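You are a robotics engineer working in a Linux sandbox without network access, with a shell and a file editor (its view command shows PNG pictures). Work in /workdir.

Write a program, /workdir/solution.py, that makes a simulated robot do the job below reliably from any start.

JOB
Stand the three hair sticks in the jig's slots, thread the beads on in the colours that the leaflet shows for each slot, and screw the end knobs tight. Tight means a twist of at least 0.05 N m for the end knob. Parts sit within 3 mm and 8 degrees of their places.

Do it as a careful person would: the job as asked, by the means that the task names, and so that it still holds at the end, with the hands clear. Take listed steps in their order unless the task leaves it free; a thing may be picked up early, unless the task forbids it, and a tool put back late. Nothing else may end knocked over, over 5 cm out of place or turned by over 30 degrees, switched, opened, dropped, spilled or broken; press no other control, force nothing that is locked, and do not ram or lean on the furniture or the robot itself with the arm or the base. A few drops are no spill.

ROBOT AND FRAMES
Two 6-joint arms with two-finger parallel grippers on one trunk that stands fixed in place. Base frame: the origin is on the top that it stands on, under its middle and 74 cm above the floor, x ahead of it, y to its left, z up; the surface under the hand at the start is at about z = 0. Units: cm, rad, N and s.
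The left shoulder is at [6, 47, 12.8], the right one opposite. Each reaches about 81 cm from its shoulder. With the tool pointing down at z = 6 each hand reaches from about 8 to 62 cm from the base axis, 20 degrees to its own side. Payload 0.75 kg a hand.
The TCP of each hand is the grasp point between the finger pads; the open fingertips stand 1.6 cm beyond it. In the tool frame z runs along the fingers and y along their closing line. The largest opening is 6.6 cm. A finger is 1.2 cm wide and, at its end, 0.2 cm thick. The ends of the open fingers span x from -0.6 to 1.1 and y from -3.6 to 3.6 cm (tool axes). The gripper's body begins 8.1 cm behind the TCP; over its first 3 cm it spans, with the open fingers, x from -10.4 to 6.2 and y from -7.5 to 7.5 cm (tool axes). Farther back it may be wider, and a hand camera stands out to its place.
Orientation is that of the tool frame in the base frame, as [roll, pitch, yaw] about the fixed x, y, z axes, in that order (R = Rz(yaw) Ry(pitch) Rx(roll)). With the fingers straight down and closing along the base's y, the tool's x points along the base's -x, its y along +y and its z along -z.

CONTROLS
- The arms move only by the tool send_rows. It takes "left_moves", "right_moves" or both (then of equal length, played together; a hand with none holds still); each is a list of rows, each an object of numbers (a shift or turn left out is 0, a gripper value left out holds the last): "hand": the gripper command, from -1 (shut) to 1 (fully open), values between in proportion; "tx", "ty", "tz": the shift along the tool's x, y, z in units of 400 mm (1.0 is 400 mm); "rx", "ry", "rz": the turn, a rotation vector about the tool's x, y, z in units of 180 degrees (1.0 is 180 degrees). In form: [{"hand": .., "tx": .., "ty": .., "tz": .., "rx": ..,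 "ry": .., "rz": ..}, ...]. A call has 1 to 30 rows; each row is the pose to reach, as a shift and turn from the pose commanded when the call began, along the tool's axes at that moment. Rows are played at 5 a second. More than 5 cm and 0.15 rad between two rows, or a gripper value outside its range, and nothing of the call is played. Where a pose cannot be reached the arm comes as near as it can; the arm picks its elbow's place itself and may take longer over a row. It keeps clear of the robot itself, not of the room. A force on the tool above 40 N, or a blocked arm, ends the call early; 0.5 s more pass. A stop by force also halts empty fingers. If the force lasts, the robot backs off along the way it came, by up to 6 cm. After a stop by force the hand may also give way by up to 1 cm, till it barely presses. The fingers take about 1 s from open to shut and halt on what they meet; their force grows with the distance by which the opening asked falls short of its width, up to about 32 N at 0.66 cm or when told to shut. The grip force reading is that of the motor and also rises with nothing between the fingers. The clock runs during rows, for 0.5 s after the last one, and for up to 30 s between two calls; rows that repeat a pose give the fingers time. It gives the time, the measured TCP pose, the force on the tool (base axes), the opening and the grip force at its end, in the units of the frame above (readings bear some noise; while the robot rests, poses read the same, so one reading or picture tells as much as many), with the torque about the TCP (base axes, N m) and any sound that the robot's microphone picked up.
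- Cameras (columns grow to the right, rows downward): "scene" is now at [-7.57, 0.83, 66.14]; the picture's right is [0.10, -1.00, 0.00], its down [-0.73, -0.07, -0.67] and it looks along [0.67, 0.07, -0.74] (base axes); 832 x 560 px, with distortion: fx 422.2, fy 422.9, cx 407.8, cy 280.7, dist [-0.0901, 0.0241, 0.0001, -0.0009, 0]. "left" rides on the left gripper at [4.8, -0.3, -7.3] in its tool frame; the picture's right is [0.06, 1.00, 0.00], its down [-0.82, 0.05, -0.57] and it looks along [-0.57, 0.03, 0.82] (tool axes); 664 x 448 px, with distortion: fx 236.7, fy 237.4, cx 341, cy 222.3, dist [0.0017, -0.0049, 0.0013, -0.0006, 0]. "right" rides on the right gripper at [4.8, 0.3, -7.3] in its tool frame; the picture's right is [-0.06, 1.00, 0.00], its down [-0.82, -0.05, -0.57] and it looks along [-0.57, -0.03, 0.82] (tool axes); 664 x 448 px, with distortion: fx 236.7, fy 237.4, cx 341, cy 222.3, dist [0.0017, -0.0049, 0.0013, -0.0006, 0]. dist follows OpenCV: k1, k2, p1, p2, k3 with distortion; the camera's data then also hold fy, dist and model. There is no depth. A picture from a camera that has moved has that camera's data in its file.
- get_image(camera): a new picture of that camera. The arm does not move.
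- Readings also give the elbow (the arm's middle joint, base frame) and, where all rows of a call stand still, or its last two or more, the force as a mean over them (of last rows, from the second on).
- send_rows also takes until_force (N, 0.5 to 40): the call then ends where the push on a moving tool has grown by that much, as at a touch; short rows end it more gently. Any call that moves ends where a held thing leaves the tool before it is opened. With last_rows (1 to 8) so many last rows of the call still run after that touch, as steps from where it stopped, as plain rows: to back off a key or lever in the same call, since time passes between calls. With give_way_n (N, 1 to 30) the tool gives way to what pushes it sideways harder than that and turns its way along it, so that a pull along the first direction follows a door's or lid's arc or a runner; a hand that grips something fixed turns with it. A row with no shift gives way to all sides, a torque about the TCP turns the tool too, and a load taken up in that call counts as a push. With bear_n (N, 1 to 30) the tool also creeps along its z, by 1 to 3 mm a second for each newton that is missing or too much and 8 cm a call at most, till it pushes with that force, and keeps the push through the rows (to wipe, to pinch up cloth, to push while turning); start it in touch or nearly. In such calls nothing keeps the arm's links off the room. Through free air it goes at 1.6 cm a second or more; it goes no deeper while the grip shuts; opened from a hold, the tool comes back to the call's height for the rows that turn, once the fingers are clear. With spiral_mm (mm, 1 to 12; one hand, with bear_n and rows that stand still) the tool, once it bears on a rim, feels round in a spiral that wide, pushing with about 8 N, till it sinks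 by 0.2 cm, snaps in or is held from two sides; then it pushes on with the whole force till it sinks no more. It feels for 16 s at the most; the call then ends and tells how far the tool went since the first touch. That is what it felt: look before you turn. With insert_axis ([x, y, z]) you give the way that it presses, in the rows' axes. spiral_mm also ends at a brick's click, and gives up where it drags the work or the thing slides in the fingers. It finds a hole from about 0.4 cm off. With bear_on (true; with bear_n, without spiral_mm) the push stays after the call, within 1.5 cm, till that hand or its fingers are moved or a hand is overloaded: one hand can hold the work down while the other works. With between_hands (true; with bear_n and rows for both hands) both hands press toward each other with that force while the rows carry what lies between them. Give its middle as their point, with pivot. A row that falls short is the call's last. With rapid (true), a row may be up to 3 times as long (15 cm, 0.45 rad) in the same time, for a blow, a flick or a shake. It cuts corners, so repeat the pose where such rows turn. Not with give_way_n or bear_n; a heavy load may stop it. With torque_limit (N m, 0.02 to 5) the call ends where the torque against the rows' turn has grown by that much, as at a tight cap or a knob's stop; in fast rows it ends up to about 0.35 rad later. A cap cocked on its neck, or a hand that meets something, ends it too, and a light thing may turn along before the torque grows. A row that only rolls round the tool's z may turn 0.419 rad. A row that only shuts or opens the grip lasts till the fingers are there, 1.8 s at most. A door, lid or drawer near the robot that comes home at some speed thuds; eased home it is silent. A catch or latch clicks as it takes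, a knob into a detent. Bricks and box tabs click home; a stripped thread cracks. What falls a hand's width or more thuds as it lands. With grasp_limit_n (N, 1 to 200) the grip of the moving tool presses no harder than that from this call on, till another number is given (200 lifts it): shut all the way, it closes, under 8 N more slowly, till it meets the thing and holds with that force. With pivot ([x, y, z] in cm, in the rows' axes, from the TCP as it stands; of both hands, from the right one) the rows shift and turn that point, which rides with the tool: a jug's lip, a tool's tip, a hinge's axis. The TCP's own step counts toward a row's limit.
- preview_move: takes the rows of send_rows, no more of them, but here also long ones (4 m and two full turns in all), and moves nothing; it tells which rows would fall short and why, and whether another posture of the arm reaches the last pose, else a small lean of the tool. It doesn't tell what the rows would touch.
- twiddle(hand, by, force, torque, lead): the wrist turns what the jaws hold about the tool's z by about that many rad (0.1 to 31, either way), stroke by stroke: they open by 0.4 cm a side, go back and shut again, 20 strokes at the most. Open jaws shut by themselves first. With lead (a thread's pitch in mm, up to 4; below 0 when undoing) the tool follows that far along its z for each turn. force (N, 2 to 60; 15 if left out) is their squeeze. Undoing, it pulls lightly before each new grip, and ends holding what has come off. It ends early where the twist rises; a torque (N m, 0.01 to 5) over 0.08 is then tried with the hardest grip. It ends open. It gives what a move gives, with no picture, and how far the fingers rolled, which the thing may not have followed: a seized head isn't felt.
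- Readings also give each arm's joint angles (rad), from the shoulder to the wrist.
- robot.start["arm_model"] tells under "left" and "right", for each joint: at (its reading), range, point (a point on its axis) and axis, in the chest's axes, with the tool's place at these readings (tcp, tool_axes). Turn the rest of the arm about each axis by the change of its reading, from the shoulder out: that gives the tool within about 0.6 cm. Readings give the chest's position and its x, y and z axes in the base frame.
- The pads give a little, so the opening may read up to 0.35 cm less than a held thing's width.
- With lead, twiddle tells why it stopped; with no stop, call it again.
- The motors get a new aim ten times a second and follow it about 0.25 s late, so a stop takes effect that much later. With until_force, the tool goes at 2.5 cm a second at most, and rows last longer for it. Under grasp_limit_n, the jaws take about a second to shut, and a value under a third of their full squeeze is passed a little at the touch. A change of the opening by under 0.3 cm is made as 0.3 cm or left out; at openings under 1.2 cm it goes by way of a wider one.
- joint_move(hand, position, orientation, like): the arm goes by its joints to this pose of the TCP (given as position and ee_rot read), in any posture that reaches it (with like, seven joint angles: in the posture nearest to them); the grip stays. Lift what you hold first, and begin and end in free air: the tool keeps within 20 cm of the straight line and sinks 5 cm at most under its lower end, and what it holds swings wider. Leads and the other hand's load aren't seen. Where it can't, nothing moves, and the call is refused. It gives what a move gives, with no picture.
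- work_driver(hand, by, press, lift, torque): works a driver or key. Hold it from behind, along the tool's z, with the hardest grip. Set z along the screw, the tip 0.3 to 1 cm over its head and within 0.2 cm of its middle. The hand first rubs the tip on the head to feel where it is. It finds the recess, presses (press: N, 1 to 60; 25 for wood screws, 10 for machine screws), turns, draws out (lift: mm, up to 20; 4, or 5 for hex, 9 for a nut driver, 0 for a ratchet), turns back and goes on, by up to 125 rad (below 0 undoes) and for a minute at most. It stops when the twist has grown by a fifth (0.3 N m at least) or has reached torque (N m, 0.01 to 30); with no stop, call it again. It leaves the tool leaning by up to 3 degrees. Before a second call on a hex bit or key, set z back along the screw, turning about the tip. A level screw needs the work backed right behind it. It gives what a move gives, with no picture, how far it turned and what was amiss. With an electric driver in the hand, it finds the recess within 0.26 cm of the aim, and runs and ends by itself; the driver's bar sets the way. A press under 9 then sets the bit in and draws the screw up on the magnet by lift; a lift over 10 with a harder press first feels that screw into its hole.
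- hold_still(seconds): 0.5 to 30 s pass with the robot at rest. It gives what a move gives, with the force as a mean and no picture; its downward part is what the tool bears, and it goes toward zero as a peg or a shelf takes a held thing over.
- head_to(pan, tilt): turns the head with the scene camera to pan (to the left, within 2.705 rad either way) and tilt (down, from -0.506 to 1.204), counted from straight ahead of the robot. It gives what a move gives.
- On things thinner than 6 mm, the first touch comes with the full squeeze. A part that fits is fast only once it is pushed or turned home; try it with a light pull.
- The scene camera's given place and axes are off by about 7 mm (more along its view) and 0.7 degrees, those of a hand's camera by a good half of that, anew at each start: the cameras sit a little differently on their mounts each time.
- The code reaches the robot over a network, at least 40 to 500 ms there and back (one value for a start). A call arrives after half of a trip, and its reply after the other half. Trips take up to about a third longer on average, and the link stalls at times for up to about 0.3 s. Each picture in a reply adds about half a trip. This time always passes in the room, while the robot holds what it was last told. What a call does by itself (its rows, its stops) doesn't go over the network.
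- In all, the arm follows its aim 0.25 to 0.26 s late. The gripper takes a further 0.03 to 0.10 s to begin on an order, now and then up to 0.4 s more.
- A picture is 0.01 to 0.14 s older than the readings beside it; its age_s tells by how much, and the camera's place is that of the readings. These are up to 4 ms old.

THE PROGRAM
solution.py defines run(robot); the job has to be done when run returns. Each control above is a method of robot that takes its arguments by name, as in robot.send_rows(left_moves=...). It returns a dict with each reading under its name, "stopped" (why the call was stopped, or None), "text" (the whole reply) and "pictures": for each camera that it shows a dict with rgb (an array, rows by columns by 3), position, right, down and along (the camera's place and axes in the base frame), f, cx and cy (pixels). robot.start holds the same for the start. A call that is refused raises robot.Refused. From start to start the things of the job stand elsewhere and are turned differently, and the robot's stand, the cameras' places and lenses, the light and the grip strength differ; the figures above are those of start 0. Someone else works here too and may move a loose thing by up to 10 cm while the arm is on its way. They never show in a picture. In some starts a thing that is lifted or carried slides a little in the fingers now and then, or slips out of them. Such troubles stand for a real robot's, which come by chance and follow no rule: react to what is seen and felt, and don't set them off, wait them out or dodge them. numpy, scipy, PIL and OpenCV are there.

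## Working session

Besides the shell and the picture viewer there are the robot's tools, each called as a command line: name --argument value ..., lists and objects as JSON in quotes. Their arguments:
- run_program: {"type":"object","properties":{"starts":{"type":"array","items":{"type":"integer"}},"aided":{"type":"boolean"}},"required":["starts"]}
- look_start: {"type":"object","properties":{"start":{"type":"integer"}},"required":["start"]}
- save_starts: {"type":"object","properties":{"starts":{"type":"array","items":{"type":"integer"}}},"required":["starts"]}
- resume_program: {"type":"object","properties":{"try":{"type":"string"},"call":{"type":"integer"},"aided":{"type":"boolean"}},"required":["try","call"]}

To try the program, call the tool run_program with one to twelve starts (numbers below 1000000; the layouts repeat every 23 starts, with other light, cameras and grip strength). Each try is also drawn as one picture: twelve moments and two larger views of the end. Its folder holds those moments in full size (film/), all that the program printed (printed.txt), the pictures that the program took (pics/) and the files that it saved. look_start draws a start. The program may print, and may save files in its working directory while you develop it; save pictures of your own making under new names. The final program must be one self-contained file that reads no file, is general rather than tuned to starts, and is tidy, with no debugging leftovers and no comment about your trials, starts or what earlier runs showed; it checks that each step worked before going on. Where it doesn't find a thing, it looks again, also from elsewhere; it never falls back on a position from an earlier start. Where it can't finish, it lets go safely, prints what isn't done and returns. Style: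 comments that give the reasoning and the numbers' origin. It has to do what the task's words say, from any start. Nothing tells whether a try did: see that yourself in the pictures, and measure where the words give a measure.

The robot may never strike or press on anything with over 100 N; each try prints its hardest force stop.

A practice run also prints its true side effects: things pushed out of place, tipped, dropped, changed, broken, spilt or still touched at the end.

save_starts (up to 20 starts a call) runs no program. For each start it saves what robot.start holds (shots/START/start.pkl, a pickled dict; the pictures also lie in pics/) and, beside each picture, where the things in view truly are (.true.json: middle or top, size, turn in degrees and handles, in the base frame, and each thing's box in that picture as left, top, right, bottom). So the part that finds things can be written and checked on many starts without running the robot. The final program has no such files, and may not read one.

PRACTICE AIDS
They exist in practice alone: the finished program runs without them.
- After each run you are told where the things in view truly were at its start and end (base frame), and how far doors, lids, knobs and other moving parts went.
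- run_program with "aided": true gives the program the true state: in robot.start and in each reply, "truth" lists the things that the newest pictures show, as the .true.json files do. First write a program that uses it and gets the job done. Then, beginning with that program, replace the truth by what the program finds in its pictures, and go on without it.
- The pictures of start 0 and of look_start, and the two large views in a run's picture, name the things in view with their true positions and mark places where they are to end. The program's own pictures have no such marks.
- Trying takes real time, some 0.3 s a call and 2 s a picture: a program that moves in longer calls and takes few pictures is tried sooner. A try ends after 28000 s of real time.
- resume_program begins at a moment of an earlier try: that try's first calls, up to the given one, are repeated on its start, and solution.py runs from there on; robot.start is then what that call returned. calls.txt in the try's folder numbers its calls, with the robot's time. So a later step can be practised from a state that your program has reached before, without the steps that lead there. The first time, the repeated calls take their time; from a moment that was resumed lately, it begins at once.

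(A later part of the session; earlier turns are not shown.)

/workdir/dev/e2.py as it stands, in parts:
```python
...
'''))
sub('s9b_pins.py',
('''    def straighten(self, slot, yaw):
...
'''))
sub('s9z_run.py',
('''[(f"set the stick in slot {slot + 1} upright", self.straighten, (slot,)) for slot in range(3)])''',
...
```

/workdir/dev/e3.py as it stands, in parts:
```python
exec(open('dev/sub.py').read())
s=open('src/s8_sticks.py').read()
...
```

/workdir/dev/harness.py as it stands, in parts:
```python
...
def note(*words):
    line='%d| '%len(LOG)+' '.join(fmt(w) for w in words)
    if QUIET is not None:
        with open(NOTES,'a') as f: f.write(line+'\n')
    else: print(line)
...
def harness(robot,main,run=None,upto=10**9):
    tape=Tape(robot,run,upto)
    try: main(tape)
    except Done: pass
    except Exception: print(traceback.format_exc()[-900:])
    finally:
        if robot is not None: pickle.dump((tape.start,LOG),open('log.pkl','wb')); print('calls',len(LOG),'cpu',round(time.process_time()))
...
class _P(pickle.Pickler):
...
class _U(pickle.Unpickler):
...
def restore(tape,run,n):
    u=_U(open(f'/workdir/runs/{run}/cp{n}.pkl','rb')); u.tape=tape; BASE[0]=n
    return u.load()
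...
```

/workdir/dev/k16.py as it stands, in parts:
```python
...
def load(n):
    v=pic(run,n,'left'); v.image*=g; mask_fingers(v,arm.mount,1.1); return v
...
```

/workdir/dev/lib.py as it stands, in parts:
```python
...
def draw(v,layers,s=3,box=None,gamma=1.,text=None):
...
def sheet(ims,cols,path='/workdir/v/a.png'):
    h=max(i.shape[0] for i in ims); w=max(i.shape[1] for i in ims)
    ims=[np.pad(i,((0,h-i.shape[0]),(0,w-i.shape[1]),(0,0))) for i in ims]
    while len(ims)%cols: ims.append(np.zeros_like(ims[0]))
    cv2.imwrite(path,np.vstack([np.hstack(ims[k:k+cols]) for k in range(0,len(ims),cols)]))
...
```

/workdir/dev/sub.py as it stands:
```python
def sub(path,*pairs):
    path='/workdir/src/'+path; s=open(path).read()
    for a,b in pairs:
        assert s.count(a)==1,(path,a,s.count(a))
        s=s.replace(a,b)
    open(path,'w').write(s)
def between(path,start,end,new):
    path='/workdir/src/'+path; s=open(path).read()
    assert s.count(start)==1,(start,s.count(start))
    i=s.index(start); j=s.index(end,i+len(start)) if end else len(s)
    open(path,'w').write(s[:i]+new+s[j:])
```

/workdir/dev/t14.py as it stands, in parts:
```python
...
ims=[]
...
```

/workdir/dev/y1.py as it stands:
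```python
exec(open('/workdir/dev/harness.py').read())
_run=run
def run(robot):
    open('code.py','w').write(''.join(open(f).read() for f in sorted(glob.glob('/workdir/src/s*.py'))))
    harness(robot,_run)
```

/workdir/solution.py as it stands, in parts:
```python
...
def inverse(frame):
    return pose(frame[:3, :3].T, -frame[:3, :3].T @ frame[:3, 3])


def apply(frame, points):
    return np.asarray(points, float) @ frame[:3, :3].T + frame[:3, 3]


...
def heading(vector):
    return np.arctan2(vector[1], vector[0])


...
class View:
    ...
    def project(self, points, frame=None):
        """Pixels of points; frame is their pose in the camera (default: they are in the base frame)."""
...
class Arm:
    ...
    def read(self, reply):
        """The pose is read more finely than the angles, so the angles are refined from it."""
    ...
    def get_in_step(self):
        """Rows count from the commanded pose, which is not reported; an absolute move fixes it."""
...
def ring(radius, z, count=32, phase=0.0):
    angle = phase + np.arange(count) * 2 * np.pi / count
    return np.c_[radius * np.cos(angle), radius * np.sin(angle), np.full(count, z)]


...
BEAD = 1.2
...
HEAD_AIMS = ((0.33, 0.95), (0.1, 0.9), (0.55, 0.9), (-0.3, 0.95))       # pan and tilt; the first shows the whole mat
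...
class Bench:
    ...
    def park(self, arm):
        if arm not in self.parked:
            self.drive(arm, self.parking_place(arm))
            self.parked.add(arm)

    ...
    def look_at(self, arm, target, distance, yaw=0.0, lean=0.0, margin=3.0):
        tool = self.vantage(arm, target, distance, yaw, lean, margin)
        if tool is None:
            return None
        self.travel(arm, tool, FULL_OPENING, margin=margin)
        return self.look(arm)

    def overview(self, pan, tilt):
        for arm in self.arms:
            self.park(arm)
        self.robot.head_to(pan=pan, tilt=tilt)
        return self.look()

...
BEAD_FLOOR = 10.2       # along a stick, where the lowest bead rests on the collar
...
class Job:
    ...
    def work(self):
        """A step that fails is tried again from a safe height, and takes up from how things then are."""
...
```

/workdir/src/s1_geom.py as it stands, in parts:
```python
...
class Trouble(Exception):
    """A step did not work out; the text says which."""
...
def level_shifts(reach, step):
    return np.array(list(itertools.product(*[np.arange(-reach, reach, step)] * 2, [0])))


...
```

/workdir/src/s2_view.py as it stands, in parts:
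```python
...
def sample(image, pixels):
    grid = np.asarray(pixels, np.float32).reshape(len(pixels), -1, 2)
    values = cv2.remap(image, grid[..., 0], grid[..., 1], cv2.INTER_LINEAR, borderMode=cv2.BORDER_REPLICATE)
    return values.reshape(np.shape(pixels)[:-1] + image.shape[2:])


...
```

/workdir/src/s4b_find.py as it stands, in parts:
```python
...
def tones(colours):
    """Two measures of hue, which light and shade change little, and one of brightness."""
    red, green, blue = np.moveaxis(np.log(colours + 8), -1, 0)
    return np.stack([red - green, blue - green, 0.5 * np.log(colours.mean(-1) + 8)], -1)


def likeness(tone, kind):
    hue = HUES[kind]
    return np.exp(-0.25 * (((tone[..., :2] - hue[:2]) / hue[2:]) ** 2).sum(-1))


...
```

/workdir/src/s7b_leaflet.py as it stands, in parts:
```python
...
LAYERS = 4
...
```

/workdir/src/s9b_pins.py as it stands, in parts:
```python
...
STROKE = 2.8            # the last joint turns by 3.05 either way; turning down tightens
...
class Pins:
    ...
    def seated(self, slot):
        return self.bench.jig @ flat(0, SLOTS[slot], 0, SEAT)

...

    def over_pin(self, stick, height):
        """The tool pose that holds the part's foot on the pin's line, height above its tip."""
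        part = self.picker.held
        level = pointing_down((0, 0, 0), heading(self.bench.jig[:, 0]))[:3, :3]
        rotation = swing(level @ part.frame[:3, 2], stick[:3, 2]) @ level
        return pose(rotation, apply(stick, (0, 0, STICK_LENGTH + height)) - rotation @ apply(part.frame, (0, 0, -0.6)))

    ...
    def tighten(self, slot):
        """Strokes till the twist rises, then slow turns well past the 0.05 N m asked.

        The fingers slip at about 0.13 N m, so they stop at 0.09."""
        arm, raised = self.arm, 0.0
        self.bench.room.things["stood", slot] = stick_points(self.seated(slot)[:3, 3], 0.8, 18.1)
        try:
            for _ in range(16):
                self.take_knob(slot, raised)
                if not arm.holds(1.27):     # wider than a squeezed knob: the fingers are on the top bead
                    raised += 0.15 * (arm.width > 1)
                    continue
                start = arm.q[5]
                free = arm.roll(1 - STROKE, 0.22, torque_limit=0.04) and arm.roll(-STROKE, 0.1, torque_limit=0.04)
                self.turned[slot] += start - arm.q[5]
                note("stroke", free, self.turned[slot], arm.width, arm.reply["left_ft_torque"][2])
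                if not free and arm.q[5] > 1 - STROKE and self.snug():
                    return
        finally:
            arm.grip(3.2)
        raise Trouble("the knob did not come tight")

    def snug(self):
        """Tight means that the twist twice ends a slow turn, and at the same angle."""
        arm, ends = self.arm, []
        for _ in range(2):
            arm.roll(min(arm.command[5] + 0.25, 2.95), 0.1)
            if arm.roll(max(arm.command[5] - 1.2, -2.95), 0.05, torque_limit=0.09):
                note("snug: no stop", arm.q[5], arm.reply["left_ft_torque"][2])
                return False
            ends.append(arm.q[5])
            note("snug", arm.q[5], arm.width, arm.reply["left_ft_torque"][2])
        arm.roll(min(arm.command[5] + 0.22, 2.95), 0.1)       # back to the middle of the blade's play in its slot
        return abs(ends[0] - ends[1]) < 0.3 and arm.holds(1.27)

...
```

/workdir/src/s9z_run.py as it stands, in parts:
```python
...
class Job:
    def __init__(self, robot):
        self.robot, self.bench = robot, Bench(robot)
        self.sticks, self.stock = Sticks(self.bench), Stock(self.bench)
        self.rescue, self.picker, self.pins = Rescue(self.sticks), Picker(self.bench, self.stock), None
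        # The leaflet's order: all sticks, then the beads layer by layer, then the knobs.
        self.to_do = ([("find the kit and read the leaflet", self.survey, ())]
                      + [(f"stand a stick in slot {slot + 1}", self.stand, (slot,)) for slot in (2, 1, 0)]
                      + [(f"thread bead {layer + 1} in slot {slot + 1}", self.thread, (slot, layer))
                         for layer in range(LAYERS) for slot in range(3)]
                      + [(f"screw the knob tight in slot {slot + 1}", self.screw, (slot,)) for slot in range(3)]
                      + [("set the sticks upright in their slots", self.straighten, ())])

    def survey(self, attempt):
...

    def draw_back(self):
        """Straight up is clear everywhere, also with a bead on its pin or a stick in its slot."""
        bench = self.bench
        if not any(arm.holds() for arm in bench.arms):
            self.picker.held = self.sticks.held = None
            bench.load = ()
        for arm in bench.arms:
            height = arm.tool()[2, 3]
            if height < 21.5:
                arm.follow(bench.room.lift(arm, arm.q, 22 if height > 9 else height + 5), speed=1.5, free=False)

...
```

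```bash
cd /workdir; cat src/s7_job.py src/s4b_find.py
```

```text
# ---------------------------------------------------------------- the robot at the table

CLEAR_ROW = 95          # the middle row of the part of a hand's picture that the fingers leave free
# Views of the jig from which an arm learns its joint zeros: x and y by the jig, distance, yaw, lean.
JIG_VIEWS = {"left": [(0, 0, 31, 0, 0), (0, 6, 27, -0.9, 0), (-1, 15, 28, 0, 0), (-1, 2, 25, -0.3, 0.35),
                      (0, -13, 27, 0, 0), (0, -3, 25, 0.8, 0), (-1, 0, 20, 0, 0)],
             "right": [(0, 0, 36, 1.1, 0.3), (0, 0, 32, 0.3, 0.3), (0, -2, 30, 1.7, 0.3), (0, 0, 42, 0.7, 0),
                       (0, -3, 26, 1.1, 0.5), (0, 0, 34, -0.2, 0.4)]}
HEAD_AIMS = ((0.33, 0.95), (0.1, 0.9), (0.55, 0.9), (-0.3, 0.95))       # pan and tilt; the first shows the whole mat
# Tilts of the hand for taking something off the table, by size: a far thing needs the hand to lean
# outwards, a near one inwards. Beyond these the camera or the box opposite it comes down on the table.
TILTS = (0, 0.15, -0.15, 0.3, -0.3, 0.45, -0.45, 0.58, -0.58)


def note(*words):
    print(*words)


def back(tool, distance):
    return tool @ pose(position=(0, 0, -distance))


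def fingertip_grasp(middle, height, yaw, tilt):
    """The tool pose with a thing's middle between the fingertips, and these 0.2 off the ground, height below."""
    x = 0.3 + 0.25 * tilt
    corner = max((0.79 - x) * np.sin(tilt), (-0.19 - x) * np.sin(tilt))
    depth = (height - 0.2 + 0.1 * abs(tilt) - corner) / np.cos(tilt)
    return pointing_down(middle, yaw, tilt) @ pose(position=(-x, 0, depth - FINGERTIP))


class Bench:
    """Looking, moving about, and learning where the large things are."""

    def __init__(self, robot):
        self.robot = robot
        self.left, self.right = self.arms = Arm(robot, "left"), Arm(robot, "right")
        self.room = Room(self.arms)
        self.gains = {"scene": 1, "left": 1, "right": 1}
        self.jig = self.leaflet = None
        self.calibrated, self.parked = set(), set()
        self.load = ()                      # points of what is carried, in the tool frame

    def picture(self, camera):
        return self.robot.get_image(camera=camera)["pictures"][camera]

    def look(self, arm=None):
        """A view by a hand's camera, or by the head's."""
        name = arm.side if arm else "scene"
        view = View(self.picture(name))
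        view.image *= self.gains[name]
        if arm:
            view.q, view.camera = arm.q, arm.tool() @ arm.mount
            mask_fingers(view, arm.mount, arm.width)
        return view

    def travel(self, arm, goal, opening=None, without=(), margin=1.5):
        """Goes to a tool pose by a way that is clear of everything known; the other arm waits aside."""
        for other in self.arms:
            if other is not arm:
                self.park(other)
        self.parked.discard(arm)
        self.drive(arm, goal, opening, without, margin)

    @staticmethod
    def parking_place(arm):
        """High beside its shoulder an arm hides nothing from the head."""
        return pointing_down(arm.shoulder * [1, 1, 0] + ((14, 4, 30) if arm.side == "left" else (18, 12, 28)))

    def drive(self, arm, goal, opening=None, without=(), margin=1.5):
        """Where there is no way, a hemmed-in hand first steps out; else it goes round by its parking place."""
        q, hand = arm.solve(goal), (max(arm.width, opening or 0), self.load, without)
        if not arm.in_step and self.room.clearance(arm, [arm.q], *hand) > 2:
            arm.get_in_step()
        path = self.room.route(arm, arm.q, q, *hand, margin)
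        if path is None and self.room.clearance(arm, [arm.q], *hand) < 0.3:
            arm.follow(self.room.way_out(arm, *hand), speed=1.2, free=False)
            note("way out", arm.tool()[:3, 3], self.room.clearance(arm, [arm.q], *hand))
            path = self.room.route(arm, arm.q, q, *hand, margin)
        if path is None:
            via = arm.solve(self.parking_place(arm))
            there, onward = (self.room.route(arm, *ends, *hand, margin) for ends in ((arm.q, via), (via, q)))
            path = there and onward and there + onward
            note("round", bool(path))
        if path is None:
            raise Trouble(f"no clear way for the {arm.side} hand to {goal[:3, 3].round(1)}")
        arm.follow(path, opening=opening)

    def park(self, arm):
        if arm not in self.parked:
            self.drive(arm, self.parking_place(arm))
            self.parked.add(arm)

    def vantage(self, arm, target, distance, yaw=0.0, lean=0.0, margin=3.0):
        """A tool pose that shows target above the fingers, leaning over to it if it is far."""
        eye = arm.mount[:3, 3]
        sight = eye + distance * arm.mount[:3, :3] @ unit([0, (CLEAR_ROW - 224) / 237, 1])
        axis = unit(np.cross(np.subtract(target, arm.shoulder), UP))
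        for angle in np.r_[np.arange(lean, 0.9, 0.07), np.arange(lean, -0.6, -0.07)]:
            rotation = turn(axis * angle) @ pointing_down((0, 0, 0), yaw)[:3, :3]
            tool = pose(rotation, target - rotation @ sight)
            q = arm.solve(tool)
            if q is not None and q[2] > LEAST_ELBOW + 0.15 and self.room.clearance(arm, [q], FULL_OPENING) > margin:
                return tool
        return None

    def look_at(self, arm, target, distance, yaw=0.0, lean=0.0, margin=3.0):
        tool = self.vantage(arm, target, distance, yaw, lean, margin)
        if tool is None:
            return None
        self.travel(arm, tool, FULL_OPENING, margin=margin)
        return self.look(arm)

    def overview(self, pan, tilt):
        for arm in self.arms:
            self.park(arm)
        self.robot.head_to(pan=pan, tilt=tilt)
        return self.look()

    def searches(self):
        """Ever wider looks: by the head, then by the left hand from above, from three sides in turn."""
        for yaw in (0, -1.6, 1.6):
            for pan, tilt in (HEAD_AIMS[0], (0.8, 1.15), (-0.4, 1.15)):
                yield self.overview(pan, tilt)
            for x, y in ((3, 0), (8, 20), (6, -20), (-12, -8), (-12, 14), (-12, -28), (0, 32), (-22, -5)):
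                yield self.look_at(self.left, apply(self.jig, (x, y, 0)), 26, yaw)

    def free_spots(self, arm, room):
        """Spots with so much room round them and well in the left hand's reach, the nearest first.

        Brass shows better on the mat, which begins 16 cm before the jig, than on the bare wood."""
        spots = apply(self.jig, [(x, y, 0) for x in range(-22, 10, 2) for y in range(-24, 22, 2)])
        for spot in spots[np.argsort(norm(spots - arm.tool()[:3, 3]) + 10 * (spots[:, 0] < self.jig[0, 3] - 15))]:
            if 32 < norm((spot - self.left.shoulder)[:2]) < 51 and spot[0] > 14 and self.room.floor_gap(spot) > room:
                yield spot[:2]

    def face_jig(self):
        """Turns the head to the jig. Returns where its camera then is."""
        self.robot.head_to(pan=heading(self.jig[:3, 3]) - 0.15, tilt=0.95)
        return self.look().camera[:3, 3]

    def prepare(self, attempt):
        """Clears the head's view and finds the jig and the leaflets in it. Returns that view."""
        for arm in self.arms:
            found = fit_mount(arm, View(self.picture(arm.side)))
            arm.get_in_step()
            arm.follow(self.room.lift(arm, arm.q, 28))
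            self.park(arm)
            if not found:                   # from here the fingers have another background
                fit_mount(arm, View(self.picture(arm.side)))
        for pan, tilt in np.roll(HEAD_AIMS, -attempt, 0).tolist():
            self.gains["scene"] = 1
            view = self.overview(pan, tilt)
            score, jig = find_jig(view, (12, 58, -25, 45), np.radians(range(-60, 61, 3)))
            fit = Fit(jig_edges, [(view, view.camera)], jig, [0.3, 0.3, 0, 0, 0, 0.03], (4, 2, 1.5))
            if score > 0.4 and fit.support > 0.6:
                break
        else:
            raise Trouble("the jig was not found")
        self.set_jig(fit.frame)
        self.gains["scene"] = white_balance(view, self.jig)
        view.image *= self.gains["scene"]
        # Each kit's leaflet stands behind it; the next kit is to the right, and nothing of it is 10 cm high.
        self.leaflet, other = (find_leaflet(view, self.jig @ flat(16, y, 0)).frame for y in (0, -55))
        grid = np.meshgrid(np.linspace(-0.5, 0.5, 28) * SHEET[0], np.linspace(0, 1, 20) * SHEET[1])
        card = on_sheet(*grid).reshape(-1, 3)
        self.room.things.update({"leaflet": apply(self.leaflet, card), "other leaflet": apply(other, card),
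                                 "other kit": box_points(other @ flat(-19, -2, 0), (17, 19, 10), 2)})
        return view

    def set_jig(self, frame):
        self.jig = flat(*frame[:2, 3], heading(frame[:, 0]))
        self.room.add_ledge("plate", self.jig, PLATE)
        self.room.add_ledge("block", self.jig, BLOCK)

    def calibrate(self, arm):
        """Views the jig from several postures. Returns the views, which also show the table round it.

        Till the first sighting the hand may be some cm from where it is read, so it keeps farther off."""
        calibration, views, self.gains[arm.side] = Calibration(arm, self.jig), [], 1
        for x, y, distance, yaw, lean in JIG_VIEWS[arm.side]:
            for margin in (3.0,) if calibration.sightings else (4.9, 3.5):
                view = self.look_at(arm, apply(self.jig, (x, y, 2)), distance, yaw, lean, margin)
                if view:
                    views.append(view)
                    calibration.add(view)
                    break
        note("calibrated", len(views), len(calibration.sightings), np.degrees(arm.zero), calibration.values[6:9])
        if len(calibration.sightings) < 3:
            raise Trouble(f"the {arm.side} camera did not find the jig")
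        for view in views:
            view.camera = arm.tool(view.q) @ arm.mount
        self.gains[arm.side] = np.median([white_balance(view, self.jig) for view in views], 0)
        for view in views:
            view.image *= self.gains[arm.side]
        self.calibrated.add(arm)
        return views

    def drift(self, view):
        """The small correction that takes the left arm's idea of the base frame to the jig's."""
        tcp = pose(position=(view.camera @ inverse(self.left.mount))[:3, 3])
        fit = Fit(jig_edges, [(view, view.camera)], self.jig, [0.2] * 3 + [0.005] * 3, (6, 3, 1.5, 1.5), pivot=tcp)
        note("drift", fit.support, fit.count, six_of(inverse(tcp) @ self.jig @ inverse(fit.frame) @ tcp) * [10, 10, 10, 57, 57, 57])
        if fit.support < 0.6 or fit.count < 60:
            raise Trouble("the jig is not where it was")
        return self.jig @ inverse(fit.frame)


# ---------------------------------------------------------------- finding beads and knobs

WORK_AREA, CELL = (-4, 63, -27, 57), 0.2
# Each kind's log(red / green) and log(blue / green) after white balance, and how much they vary.
HUES = {"white": (0.01, -0.06, 0.07, 0.10), "pink": (0.58, 0.2, 0.2, 0.13), "yellow": (0.13, -0.85, 0.08, 0.3),
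        "knob": (0.27, -0.8, 0.08, 0.28), "green": (-0.6, -0.52, 0.2, 0.16), "blue": (-0.4, 0.5, 0.13, 0.09)}


def tones(colours):
    """Two measures of hue, which light and shade change little, and one of brightness."""
    red, green, blue = np.moveaxis(np.log(colours + 8), -1, 0)
    return np.stack([red - green, blue - green, 0.5 * np.log(colours.mean(-1) + 8)], -1)


def likeness(tone, kind):
    hue = HUES[kind]
    return np.exp(-0.25 * (((tone[..., :2] - hue[:2]) / hue[2:]) ** 2).sum(-1))


def open_table(view, tall_things, z, area):
    """The picture redrawn on the level z, and where nothing known hides that level."""
    top, seen = from_above(view, z, area, CELL)
    eye, seen = view.camera[:3, 3], np.uint8(seen)
    for cloud in tall_things:
        cloud = cloud[cloud[:, 2] > z - 0.3]
        if len(cloud):
            shadow = eye[:2] + (cloud[:, :2] - eye[:2]) * (eye[2] - z) / np.maximum(eye[2] - cloud[:, 2:], 2)
            cv2.fillConvexPoly(seen, cv2.convexHull(np.int32((shadow - area[::2])[:, ::-1] / CELL + 0.5)), 0)
    return top, seen


def part_scores(view, tall_things, area, ground):
    """For each kind a map of spots of its colour and size, and a map of how well the view shows them."""
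    top, seen = open_table(view, tall_things, ground + 0.8, area)
    eye, corner = view.camera[:3, 3] - ground * UP, np.array(area[::2])
    cells = np.stack(np.indices(seen.shape, np.float32), -1)
    slant = (cells * CELL + corner - eye[:2]) / (eye[2] - 0.8)
    tone = tones(blurred(top, 0.6))

    def at(offset):
        return sample(tone, (cells + offset / CELL)[..., ::-1])

    # Rings inside, just outside and well outside a bead's outline, which a slanted view draws out.
    inner, outer, far = (np.array([at(radius * way + share * slant * (unit(slant) @ way)[..., None])
                                   for way in ring(1, 0, 12)[:, :2]])
                         for radius, share in ((0.5, 0.2), (1.08, 0.65), (1.7, 0.65)))
    hue_gap, light_gap = norm((inner - outer)[..., :2]), np.maximum(inner - outer, 0)[..., 2]
    # White stands out by its brightness too. Beside the next kit's pale mat it has less than half the
    # usual contrast, which is enough if its top is lighter all round than its hole.
    rim = np.min([at(0.52 * way + 0.4 * slant)[..., 2] for way in ring(1, 0, 8)[:, :2]], 0)
    white_gap = np.hypot(hue_gap, light_gap) * (1 + 1.5 * np.clip((rim - at(0.4 * slant)[..., 2]) / 0.08, 0, 1))
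    # One side in twelve may match its background by chance.
    coloured, white = (np.clip(np.partition(gap, 1, axis=0)[1] / 0.2 - 0.25, 0, 1) for gap in (hue_gap, white_gap))
    overflow = np.median(norm((outer - far)[..., :2]), 0) / (np.median(norm((inner - far)[..., :2]), 0) + 0.05)
    own = np.median(inner, 0)
    hole = np.clip((own - at(0.3 * slant))[..., 2] / 0.08, 0, 1)
    cues = {"white": white, "yellow": coloured * (0.7 + 0.3 * hole), "knob": coloured * (1 - 0.4 * hole)}
    scores = [cues.get(kind, coloured) * likeness(own, kind) * np.clip(2 - 4 * overflow, 0, 1) for kind in HUES]
    pixels_per_cm = view.focal[0] / eye[2] / (1 + norm(slant) ** 2)
    return np.float32(scores), cv2.erode(seen, np.ones((7, 7))) * np.clip(pixels_per_cm - 2.5, 0, 7)


def find_parts(views, tall_things, area, ground, wanted):
    """Parts resting at the height ground on which the views agree, the surest first.

    Most spots that score under 0.25 are no parts; they are kept only for a kind that is wanted."""
    total, weight = 0, 0
    for view in views:
        scores, quality = part_scores(view, tall_things, area, ground)
        total = total + np.array([cv2.dilate(score, np.ones((3, 3))) for score in scores]) * quality
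        weight = weight + quality
    total, parts = np.array([blurred(score / (weight + 0.5), 1.2) for score in total]), []
    while total.max() > 0.12:
        kind, i, j = np.unravel_index(total.argmax(), total.shape)
        frame = flat(area[0] + i * CELL, area[2] + j * CELL, 0, ground + BEAD / 2)
        parts.append(Part(list(HUES)[kind], frame, total.max(), ground))
        total[:, max(i - 7, 0):i + 8, max(j - 7, 0):j + 8] = 0
    return [part for part in parts if part.score > 0.25 or part.kind == wanted]
```

```bash
cd /workdir; python - <<'E'
exec(open('dev/sub.py').read())
sub('s9b_pins.py',
('''        The fingers slip at about 0.13 N m, so they stop at 0.09."""
        arm, raised = self.arm, 0.0
''','''        Strong fingers slip at about 0.13 N m and weak ones at 0.08, so the twist is eased till they hold it."""
        arm, raised, twist = self.arm, 0.0, 0.09
'''),
('''                if not free and arm.q[5] > 1 - STROKE and self.snug():
                    return
''','''                if not free and arm.q[5] > 1 - STROKE:
                    if self.snug(twist):
                        return
                    twist = max(twist - 0.015, 0.06)
'''),
('def snug(self):','def snug(self, twist):'),
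('0.05, torque_limit=0.09):','0.05, torque_limit=twist):'))
E
cat dev/lib.py; cat > dev/r10.py <<'E'
exec(open('/workdir/dev/harness.py').read())
def main(tape):
    job=restore(tape,'063_start156',657); b=job.bench; p=job.pins
    for arm in b.arms: arm.read(tape.start); arm.command=arm.q.copy(); arm.in_step=False
    b.left.get_in_step()
    job.to_do=job.to_do[:2]
    job.work()
    out=[]
    for slot in range(3):
        for yaw,lean,d in ((0,0.7,16),(0.5,0.7,16),(-0.5,0.7,16)):
            v=b.look_at(b.left,apply(p.seated(slot),(0,0,12.5)),d,heading(b.jig[:,0])+yaw,lean)
            print(slot,yaw,v and v.camera[:3,3])
            if v: out.append((slot,yaw,v))
    for arm in b.arms: b.park(arm)
    out.append((-1,0,b.overview(*HEAD_AIMS[0])))
    with open('side.pkl','wb') as f: _P(f).dump((job,out))
def run(robot): harness(robot,main)
E
cp dev/r10.py solution.py; sed -n 1,137p src/s2_view.py | head -70
```

```text
import sys,glob,pickle,json
for f in sorted(glob.glob('/workdir/src/s*.py')): exec(compile(open(f).read(),f,'exec'))
np.set_printoptions(precision=2, suppress=True, linewidth=170)
def draw(v,layers,s=3,box=None,gamma=1.,text=None):
    H,W=v.image.shape[:2]
    x0,y0,x1,y1=map(int,box if box is not None else (0,0,W,H))
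    src=np.pad((255*np.clip(v.image/255,0,1)**gamma).astype(np.uint8),((200,200),(200,200),(0,0)))
    im=cv2.resize(src[y0+200:y1+200,x0+200:x1+200,::-1].copy(),None,fx=s,fy=s,interpolation=cv2.INTER_CUBIC)
    for U,c in zip(layers,[(0,255,0),(0,0,255),(255,0,255),(255,255,0)]):
        for u in np.reshape(U,(-1,2)):
            if np.all(np.abs(u)<5000): cv2.circle(im,(int((u[0]-x0+.5)*s),int((u[1]-y0+.5)*s)),1,c,-1)
    if text: cv2.putText(im,text,(2,12),0,.45,(0,255,255),1)
    return im
def sheet(ims,cols,path='/workdir/v/a.png'):
    h=max(i.shape[0] for i in ims); w=max(i.shape[1] for i in ims)
    ims=[np.pad(i,((0,h-i.shape[0]),(0,w-i.shape[1]),(0,0))) for i in ims]
    while len(ims)%cols: ims.append(np.zeros_like(ims[0]))
    cv2.imwrite(path,np.vstack([np.hstack(ims[k:k+cols]) for k in range(0,len(ims),cols)]))
class Start:
    def __init__(s,start): s.start=start
def revive(d):
    v=View.__new__(View); v.__dict__.update(d); return v
def true_jig(J): return flat(33 if J[0,3]<35.5 else 38,17 if J[1,3]<19.5 else 22,0)
def fit_geometry(make,g,S,free,spreads,reaches=(3,2,1.5,1.5),gs=.1):
    """S: list of [view, frame_in_cam]; make(g)->(pieces,rims)"""
    g=np.array(g,float); g0=g.copy()
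    def dist(cloud,v,F,px):
        p=v.project(cloud,F); h=p[cv2.convexHull(np.float32(p),returnPoints=False).ravel()]
        o=unit((np.roll(h,-1,0)-h)[:,::-1]*[1,-1]); return (px@o.T-(h*o).sum(1)).max(1)
    def clouds(g): p,r=make(g); return p+[x[0] for x in r]
    for reach in reaches:
        M=[]
        for v,F in S:
            P,uv,n=solid_edges(*make(g),held=True)(v,F); o,c,s=v.profiles(uv,n,reach); off,s=nearest_edges(o,s,reach)
            lab=np.argmin([np.abs(dist(c,v,F,uv)) for c in clouds(g)],0); M.append((uv+off[:,None]*n,lab,s/np.hypot(s,15)))
        def res(z):
            g1=g.copy(); g1[free]=z[:len(free)]; C=clouds(g1); o=[(g1-g0)/gs]
            for i,((v,F),(px,lab,w)) in enumerate(zip(S,M)):
                x=z[len(free)+6*i:][:6]; o.append(x/(np.array(spreads[i])+1e-4)*.3); d=np.zeros(len(px))
                for k,c in enumerate(C):
                    if (lab==k).any(): d[lab==k]=dist(c,v,F@nudge(x),px[lab==k])
                o.append(d*w)
            return np.concatenate(o)
        s=least_squares(res,np.r_[g[free],np.zeros(6*len(S))],loss='cauchy',f_scale=reach/4,x_scale='jac',max_nfev=15,diff_step=None)
        g[free]=s.x[:len(free)]
        for i in range(len(S)): S[i][1]=S[i][1]@nudge(s.x[len(free)+6*i:][:6])
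        print(g.round(3).tolist(),np.median(np.abs(s.fun)).round(2))
    return g
def pic(run,n,cam):
    p=json.load(open(f'/workdir/runs/{run}/pics/{n:03d}_{cam}.json')); p['rgb']=cv2.imread(f'/workdir/runs/{run}/pics/{n:03d}_{cam}.png')[...,::-1].copy(); return View(p)


# ---------------------------------------------------------------- pictures and edge fitting

STEP = 0.5      # px between the samples of a profile across an edge
RANDOM = np.random.default_rng(0)


def sample(image, pixels):
    grid = np.asarray(pixels, np.float32).reshape(len(pixels), -1, 2)
    values = cv2.remap(image, grid[..., 0], grid[..., 1], cv2.INTER_LINEAR, borderMode=cv2.BORDER_REPLICATE)
    return values.reshape(np.shape(pixels)[:-1] + image.shape[2:])


class View:
    """A picture with its lens. camera is its best known pose, free marks what no finger hides."""

    def __init__(self, picture):
        self.image = np.asarray(picture["rgb"], np.float32)
        self.focal = np.array([picture["f"], picture.get("fy", picture["f"])])
        self.centre = np.array([picture["cx"], picture["cy"]])
        self.distortion = np.array(picture.get("dist", np.zeros(5)), float)
        axes = np.transpose([picture["right"], picture["down"], picture["along"]])
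        self.camera = pose(Rotation.from_matrix(axes).as_matrix(), picture["position"])
        self.free = np.pad(np.ones(np.subtract(self.image.shape[:2], 4), np.uint8), 2)

    def project(self, points, frame=None):
        """Pixels of points; frame is their pose in the camera (default: they are in the base frame)."""
        points = apply(inverse(self.camera) if frame is None else frame, points)
        x, y = np.moveaxis(points[..., :2] / np.maximum(points[..., 2:], 0.3), -1, 0)
        k1, k2, p1, p2, k3 = self.distortion
        r = np.minimum(x * x + y * y, 4)
        scale = 1 + r * (k1 + r * (k2 + r * k3))
        return np.stack([x * scale + 2 * p1 * x * y + p2 * (r + 2 * x * x),
                         y * scale + 2 * p2 * x * y + p1 * (r + 2 * y * y)], -1) * self.focal + self.centre

    def shows(self, pixels):
        return sample(self.free, np.clip(pixels, -9, 9999)) > 0

    def profiles(self, pixels, normals, reach):
        """Offsets along the normals, the colours there, and how fast these change."""
        offsets = np.arange(-int(reach / STEP) - 4, int(reach / STEP) + 5) * STEP
        line = pixels[:, None] + offsets[:, None] * normals[:, None]
        along = normals[:, None, ::-1] * [-1, 1]
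        colours = sum(sample(self.image, line + k * along) for k in (-1, 0, 1)) / 3
        return offsets[1:-1], colours[:, 1:-1], norm(colours[:, 2:] - colours[:, :-2])


def contrast(view, pixels, normals):
    """0 to 1: how much the colour changes across an edge. The root evens out light and shade."""
    change = norm(np.sqrt(sample(view.image, pixels + normals) + 8) - np.sqrt(sample(view.image, pixels - normals) + 8))
    return change / (change + 1)


def nearest_edges(offsets, strength, reach):
    """Each profile's best edge near offset 0, to a fraction of a pixel, and its strength."""
    peak = strength >= ndimage.maximum_filter1d(strength, 3, axis=1)
    best = np.clip((peak * np.sqrt(strength) * np.exp(-0.5 * (offsets / reach) ** 2)).argmax(1), 2, len(offsets) - 3)
    around = np.take_along_axis(strength, best[:, None] + np.arange(-2, 3), 1)
    weights = np.maximum(around - 0.4 * around[:, 2:3], 0) + 1e-6
    return offsets[best] + STEP * (weights @ np.arange(-2, 3)) / weights.sum(1), around[:, 2]


def along_lines(view, frame, starts, ends, spacing):
    """Points about spacing px apart on straight edges, with their pixels and normals."""
    starts, ends = np.asarray(starts, float), np.asarray(ends, float)
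    run = view.project(ends, frame) - view.project(starts, frame)
    length = np.r_[0, np.cumsum(np.minimum(norm(run), 600))]
    at = np.arange(spacing / 2, length[-1], spacing)
    edge = np.searchsorted(length, at) - 1
```

resume_program --try "063_start156" --call 657

```text
start 156: the program ran to its end; ended at 1482 s after 244 calls; force stops 0; side effects: none; picture: runs/064_start156/film.png
truly, at the start (base frame, cm): hair stick middle [19.6, 37.6, 8.6], turned -91.0 degrees; green bead middle [44.1, 23.9, 0.6], turned -9.0 degrees; white bead middle [19.0, 14.7, 0.6], turned -136.0 degrees; pink bead middle [22.4, 2.1, 0.6], turned 109.0 degrees; white bead middle [35.3, 2.4, 0.6], turned 34.0 degrees; hair stick middle [23.8, 35.9, 8.6], turned -156.0 degrees; blue bead middle [17.0, 9.4, 0.6], turned 157.0 degrees; yellow bead middle [21.3, -3.5, 0.6], turned -116.0 degrees; blue bead middle [40.6, 29.0, 0.6], turned 135.0 degrees; white bead middle [43.0, -9.4, 0.6], turned 8.0 degrees; hair stick middle [28.3, 33.8, 8.6], turned -46.0 degrees; pink bead middle [34.9, 36.2, 0.6], turned -171.0 degrees; green bead middle [25.3, 24.8, 0.6], turned 156.0 degrees; yellow bead middle [25.5, 49.4, 0.6], turned -166.0 degrees; pink bead middle [26.2, 13.4, 0.6], turned -8.0 degrees; end knob middle [45.8, 13.8, 0.7], turned -94.0 degrees
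truly, at the end (base frame, cm): hair stick middle [32.9, 11.2, 9.0], turned -91.0 degrees; green bead middle [32.9, 23.0, 12.0], turned 90.0 degrees; white bead middle [32.9, 23.1, 13.2], turned -80.0 degrees; pink bead middle [32.9, 23.1, 14.4], turned -179.0 degrees; white bead middle [32.9, 23.1, 15.6], turned 90.0 degrees; hair stick middle [32.9, 17.1, 9.0], turned -90.0 degrees; blue bead middle [32.8, 17.3, 14.4], turned -120.0 degrees; yellow bead middle [32.8, 17.2, 13.2], turned -50.0 degrees; blue bead middle [32.9, 17.2, 12.0], turned 119.0 degrees; white bead middle [32.7, 17.3, 15.6], turned 130.0 degrees; hair stick middle [32.9, 23.0, 9.0], turned -90.0 degrees; pink bead middle [32.9, 11.3, 12.0], turned -154.0 degrees; green bead middle [32.9, 11.3, 13.2], turned -2.0 degrees; yellow bead middle [32.9, 11.3, 14.4], turned -172.0 degrees; pink bead middle [32.9, 11.3, 15.6], turned 141.0 degrees; end knob middle [32.9, 11.3, 16.9], turned -13.0 degrees
0 0 [24.73 29.29 24.78]
0 0.5 [24.59 28.59 25.71]
0 -0.5 [24.69 30.21 24.62]
1 0 [32.13 17.08 29.8 ]
1 0.5 [34.84 13.6  28.99]
1 -0.5 [28.61 21.83 27.84]
2 0 [32.05 11.3  29.74]
2 0.5 None
2 -0.5 [29.03 16.08 28.05]
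calls 244 cpu 6
```

```bash
cd /workdir; cp hist/built_d.py solution.py; grep -E "==|stroke F|snug|TROUBLE" runs/064_start156/notes.txt | cut -c1-120; cat > dev/z1.py <<'E'
exec(open('/workdir/dev/harness.py').read())
u=_U(open('/workdir/runs/064_start156/side.pkl','rb')); u.tape=None
job,out=u.load(); p=job.pins; ims=[]
for slot,yaw,v in out:
    if slot not in (0,-1) or yaw: continue
    for s in range(3):
        stick=p.seated(s); facing=heading(inverse(stick)@v.camera[:,3])
        W=[apply(stick,ring(0.75,BEAD_FLOOR+BEAD*(k+.5),16,facing)[[-1,0,1]]) for k in range(4)]
        c=v.project(apply(stick,(0,0,13)))
        r=40 if slot==0 else 24
        ims.append(draw(v,[v.project(np.array(W))],s=320//(2*r)+1,box=(c[0]-r,c[1]-r,c[0]+r,c[1]+r)))
sheet(ims,3)
E
python dev/z1.py
```

```text
1| == screw the knob tight in slot 2 997.20 658
86| stroke False 38.30 1.30 -0.03
88| snug 0.77 1.30 0.06
90| snug -0.08 1.30 0.06
101| stroke False 38.56 1.30 0.01
103| snug 2.34 1.30 0.04
105| snug 2.32 1.30 0.08
108| == screw the knob tight in slot 3 1223.70 765
205| stroke False 37.98 1.30 0.02
207| snug: no stop 1.16 0.04
217| stroke False 38.18 1.28 0.00
219| snug 2.16 1.28 0.07
221| snug 2.11 1.30 0.07
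```

View /workdir/v/a.png

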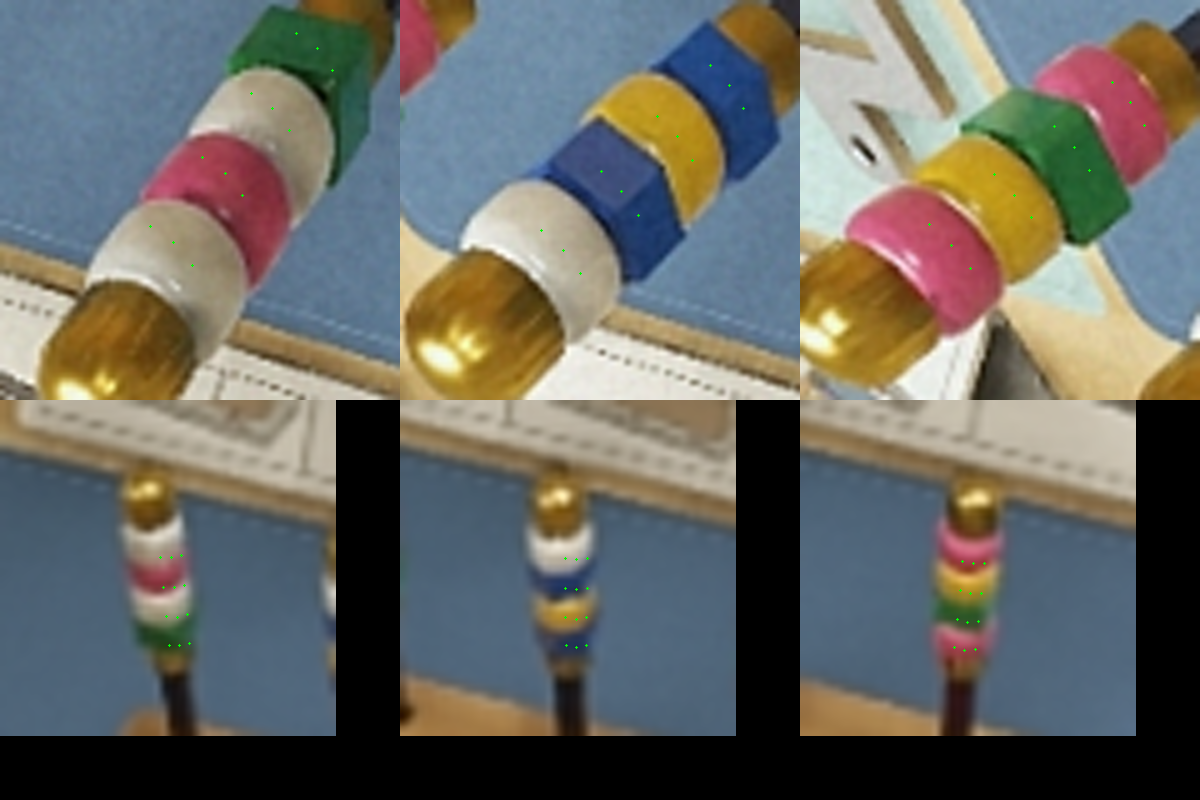

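```bash
cd /workdir; grep -n "def level_shifts" -A6 src/*.py; python - <<'E'
exec(open('dev/sub.py').read())
sub('s9b_pins.py',
('''    def over_pin(self, stick, height):
''','''    def is_strung(self, view, slot):
        """Whether the head sees a stick's four colours in their order; its aim is good to about 1 cm."""
        stick = self.seated(slot)
        facing = heading(inverse(stick) @ view.camera[:, 3])
        wall = apply(stick, [ring(0.75, BEAD_FLOOR + BEAD * (layer + 0.5), 1, facing)[0] for layer in range(LAYERS)])
        seen = tones(sample(view.image, view.project(wall[:, None] + level_shifts(1.5, 0.1))))
        score = np.min([likeness(tone, kind) for tone, kind in zip(seen, self.kinds[slot])], 0).max()
        note("strung", slot, score)
        return score > 0.15

    def over_pin(self, stick, height):
'''))
sub('s9z_run.py',
('''                      + [("set the sticks upright in their slots", self.straighten, ())])
''','''                      + [("set the sticks upright in their slots", self.straighten, ()),
                         ("make sure that no bead has come off again", self.inspect, ())])
'''),
('''    def draw_back(self):
''','''    def inspect(self, attempt):
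        view = self.bench.overview(*HEAD_AIMS[attempt % 3])
        for slot in range(3):
            if not self.pins.is_strung(view, slot):
                raise Trouble(f"the stick in slot {slot + 1} does not show its four colours")

    def draw_back(self):
'''))
E
cat > dev/z2.py <<'E'
exec(open('/workdir/dev/harness.py').read())
QUIET=None
u=_U(open('/workdir/runs/064_start156/side.pkl','rb')); u.tape=None
job,out=u.load(); p=job.pins; v=out[-1][2]
for s in range(3): p.is_strung(v,s)
good=[list(k) for k in p.kinds]
print('as if one were missing')
for s in range(3):
  for extra in ('pink','green','blue','white'):
    p.kinds[s]=[extra]+good[s][:3]; p.is_strung(v,s)
E
python dev/z2.py
```

```text
src/s1_geom.py:107:def level_shifts(reach, step):
src/s1_geom.py-108-    return np.array(list(itertools.product(*[np.arange(-reach, reach, step)] * 2, [0])))
src/s1_geom.py-109-
src/s1_geom.py-110-
src/s1_geom.py-111-def heading(vector):
src/s1_geom.py-112-    return np.arctan2(vector[1], vector[0])
0| strung 0 0.82
0| strung 1 0.68
0| strung 2 0.84
as if one were missing
0| strung 0 0.06
0| strung 0 0.22
0| strung 0 0.02
0| strung 0 0.77
0| strung 1 0.05
0| strung 1 0.02
0| strung 1 0.02
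0| strung 1 0.34
0| strung 2 0.40
0| strung 2 0.02
0| strung 2 0.02
0| strung 2 0.60
```

```bash
cd /workdir; python - <<'E'
exec(open('dev/sub.py').read())
sub('s9b_pins.py',('return score > 0.15\n','return score > 0.3\n'))
E
python dev/build.py; awk 'length>120' solution.py; wc solution.py; cp solution.py hist/built_e.py; rm -rf hist/src_e; cp -r src hist/src_e; cp dev/y1.py solution.py
```

```text
unused attrs set()
unused consts ['MORPH_BLACKHAT', 'INTER_LINEAR', 'BORDER_REPLICATE', 'MORPH_CLOSE']
2488 lines; long: []
  2487  16136 127741 solution.py
```

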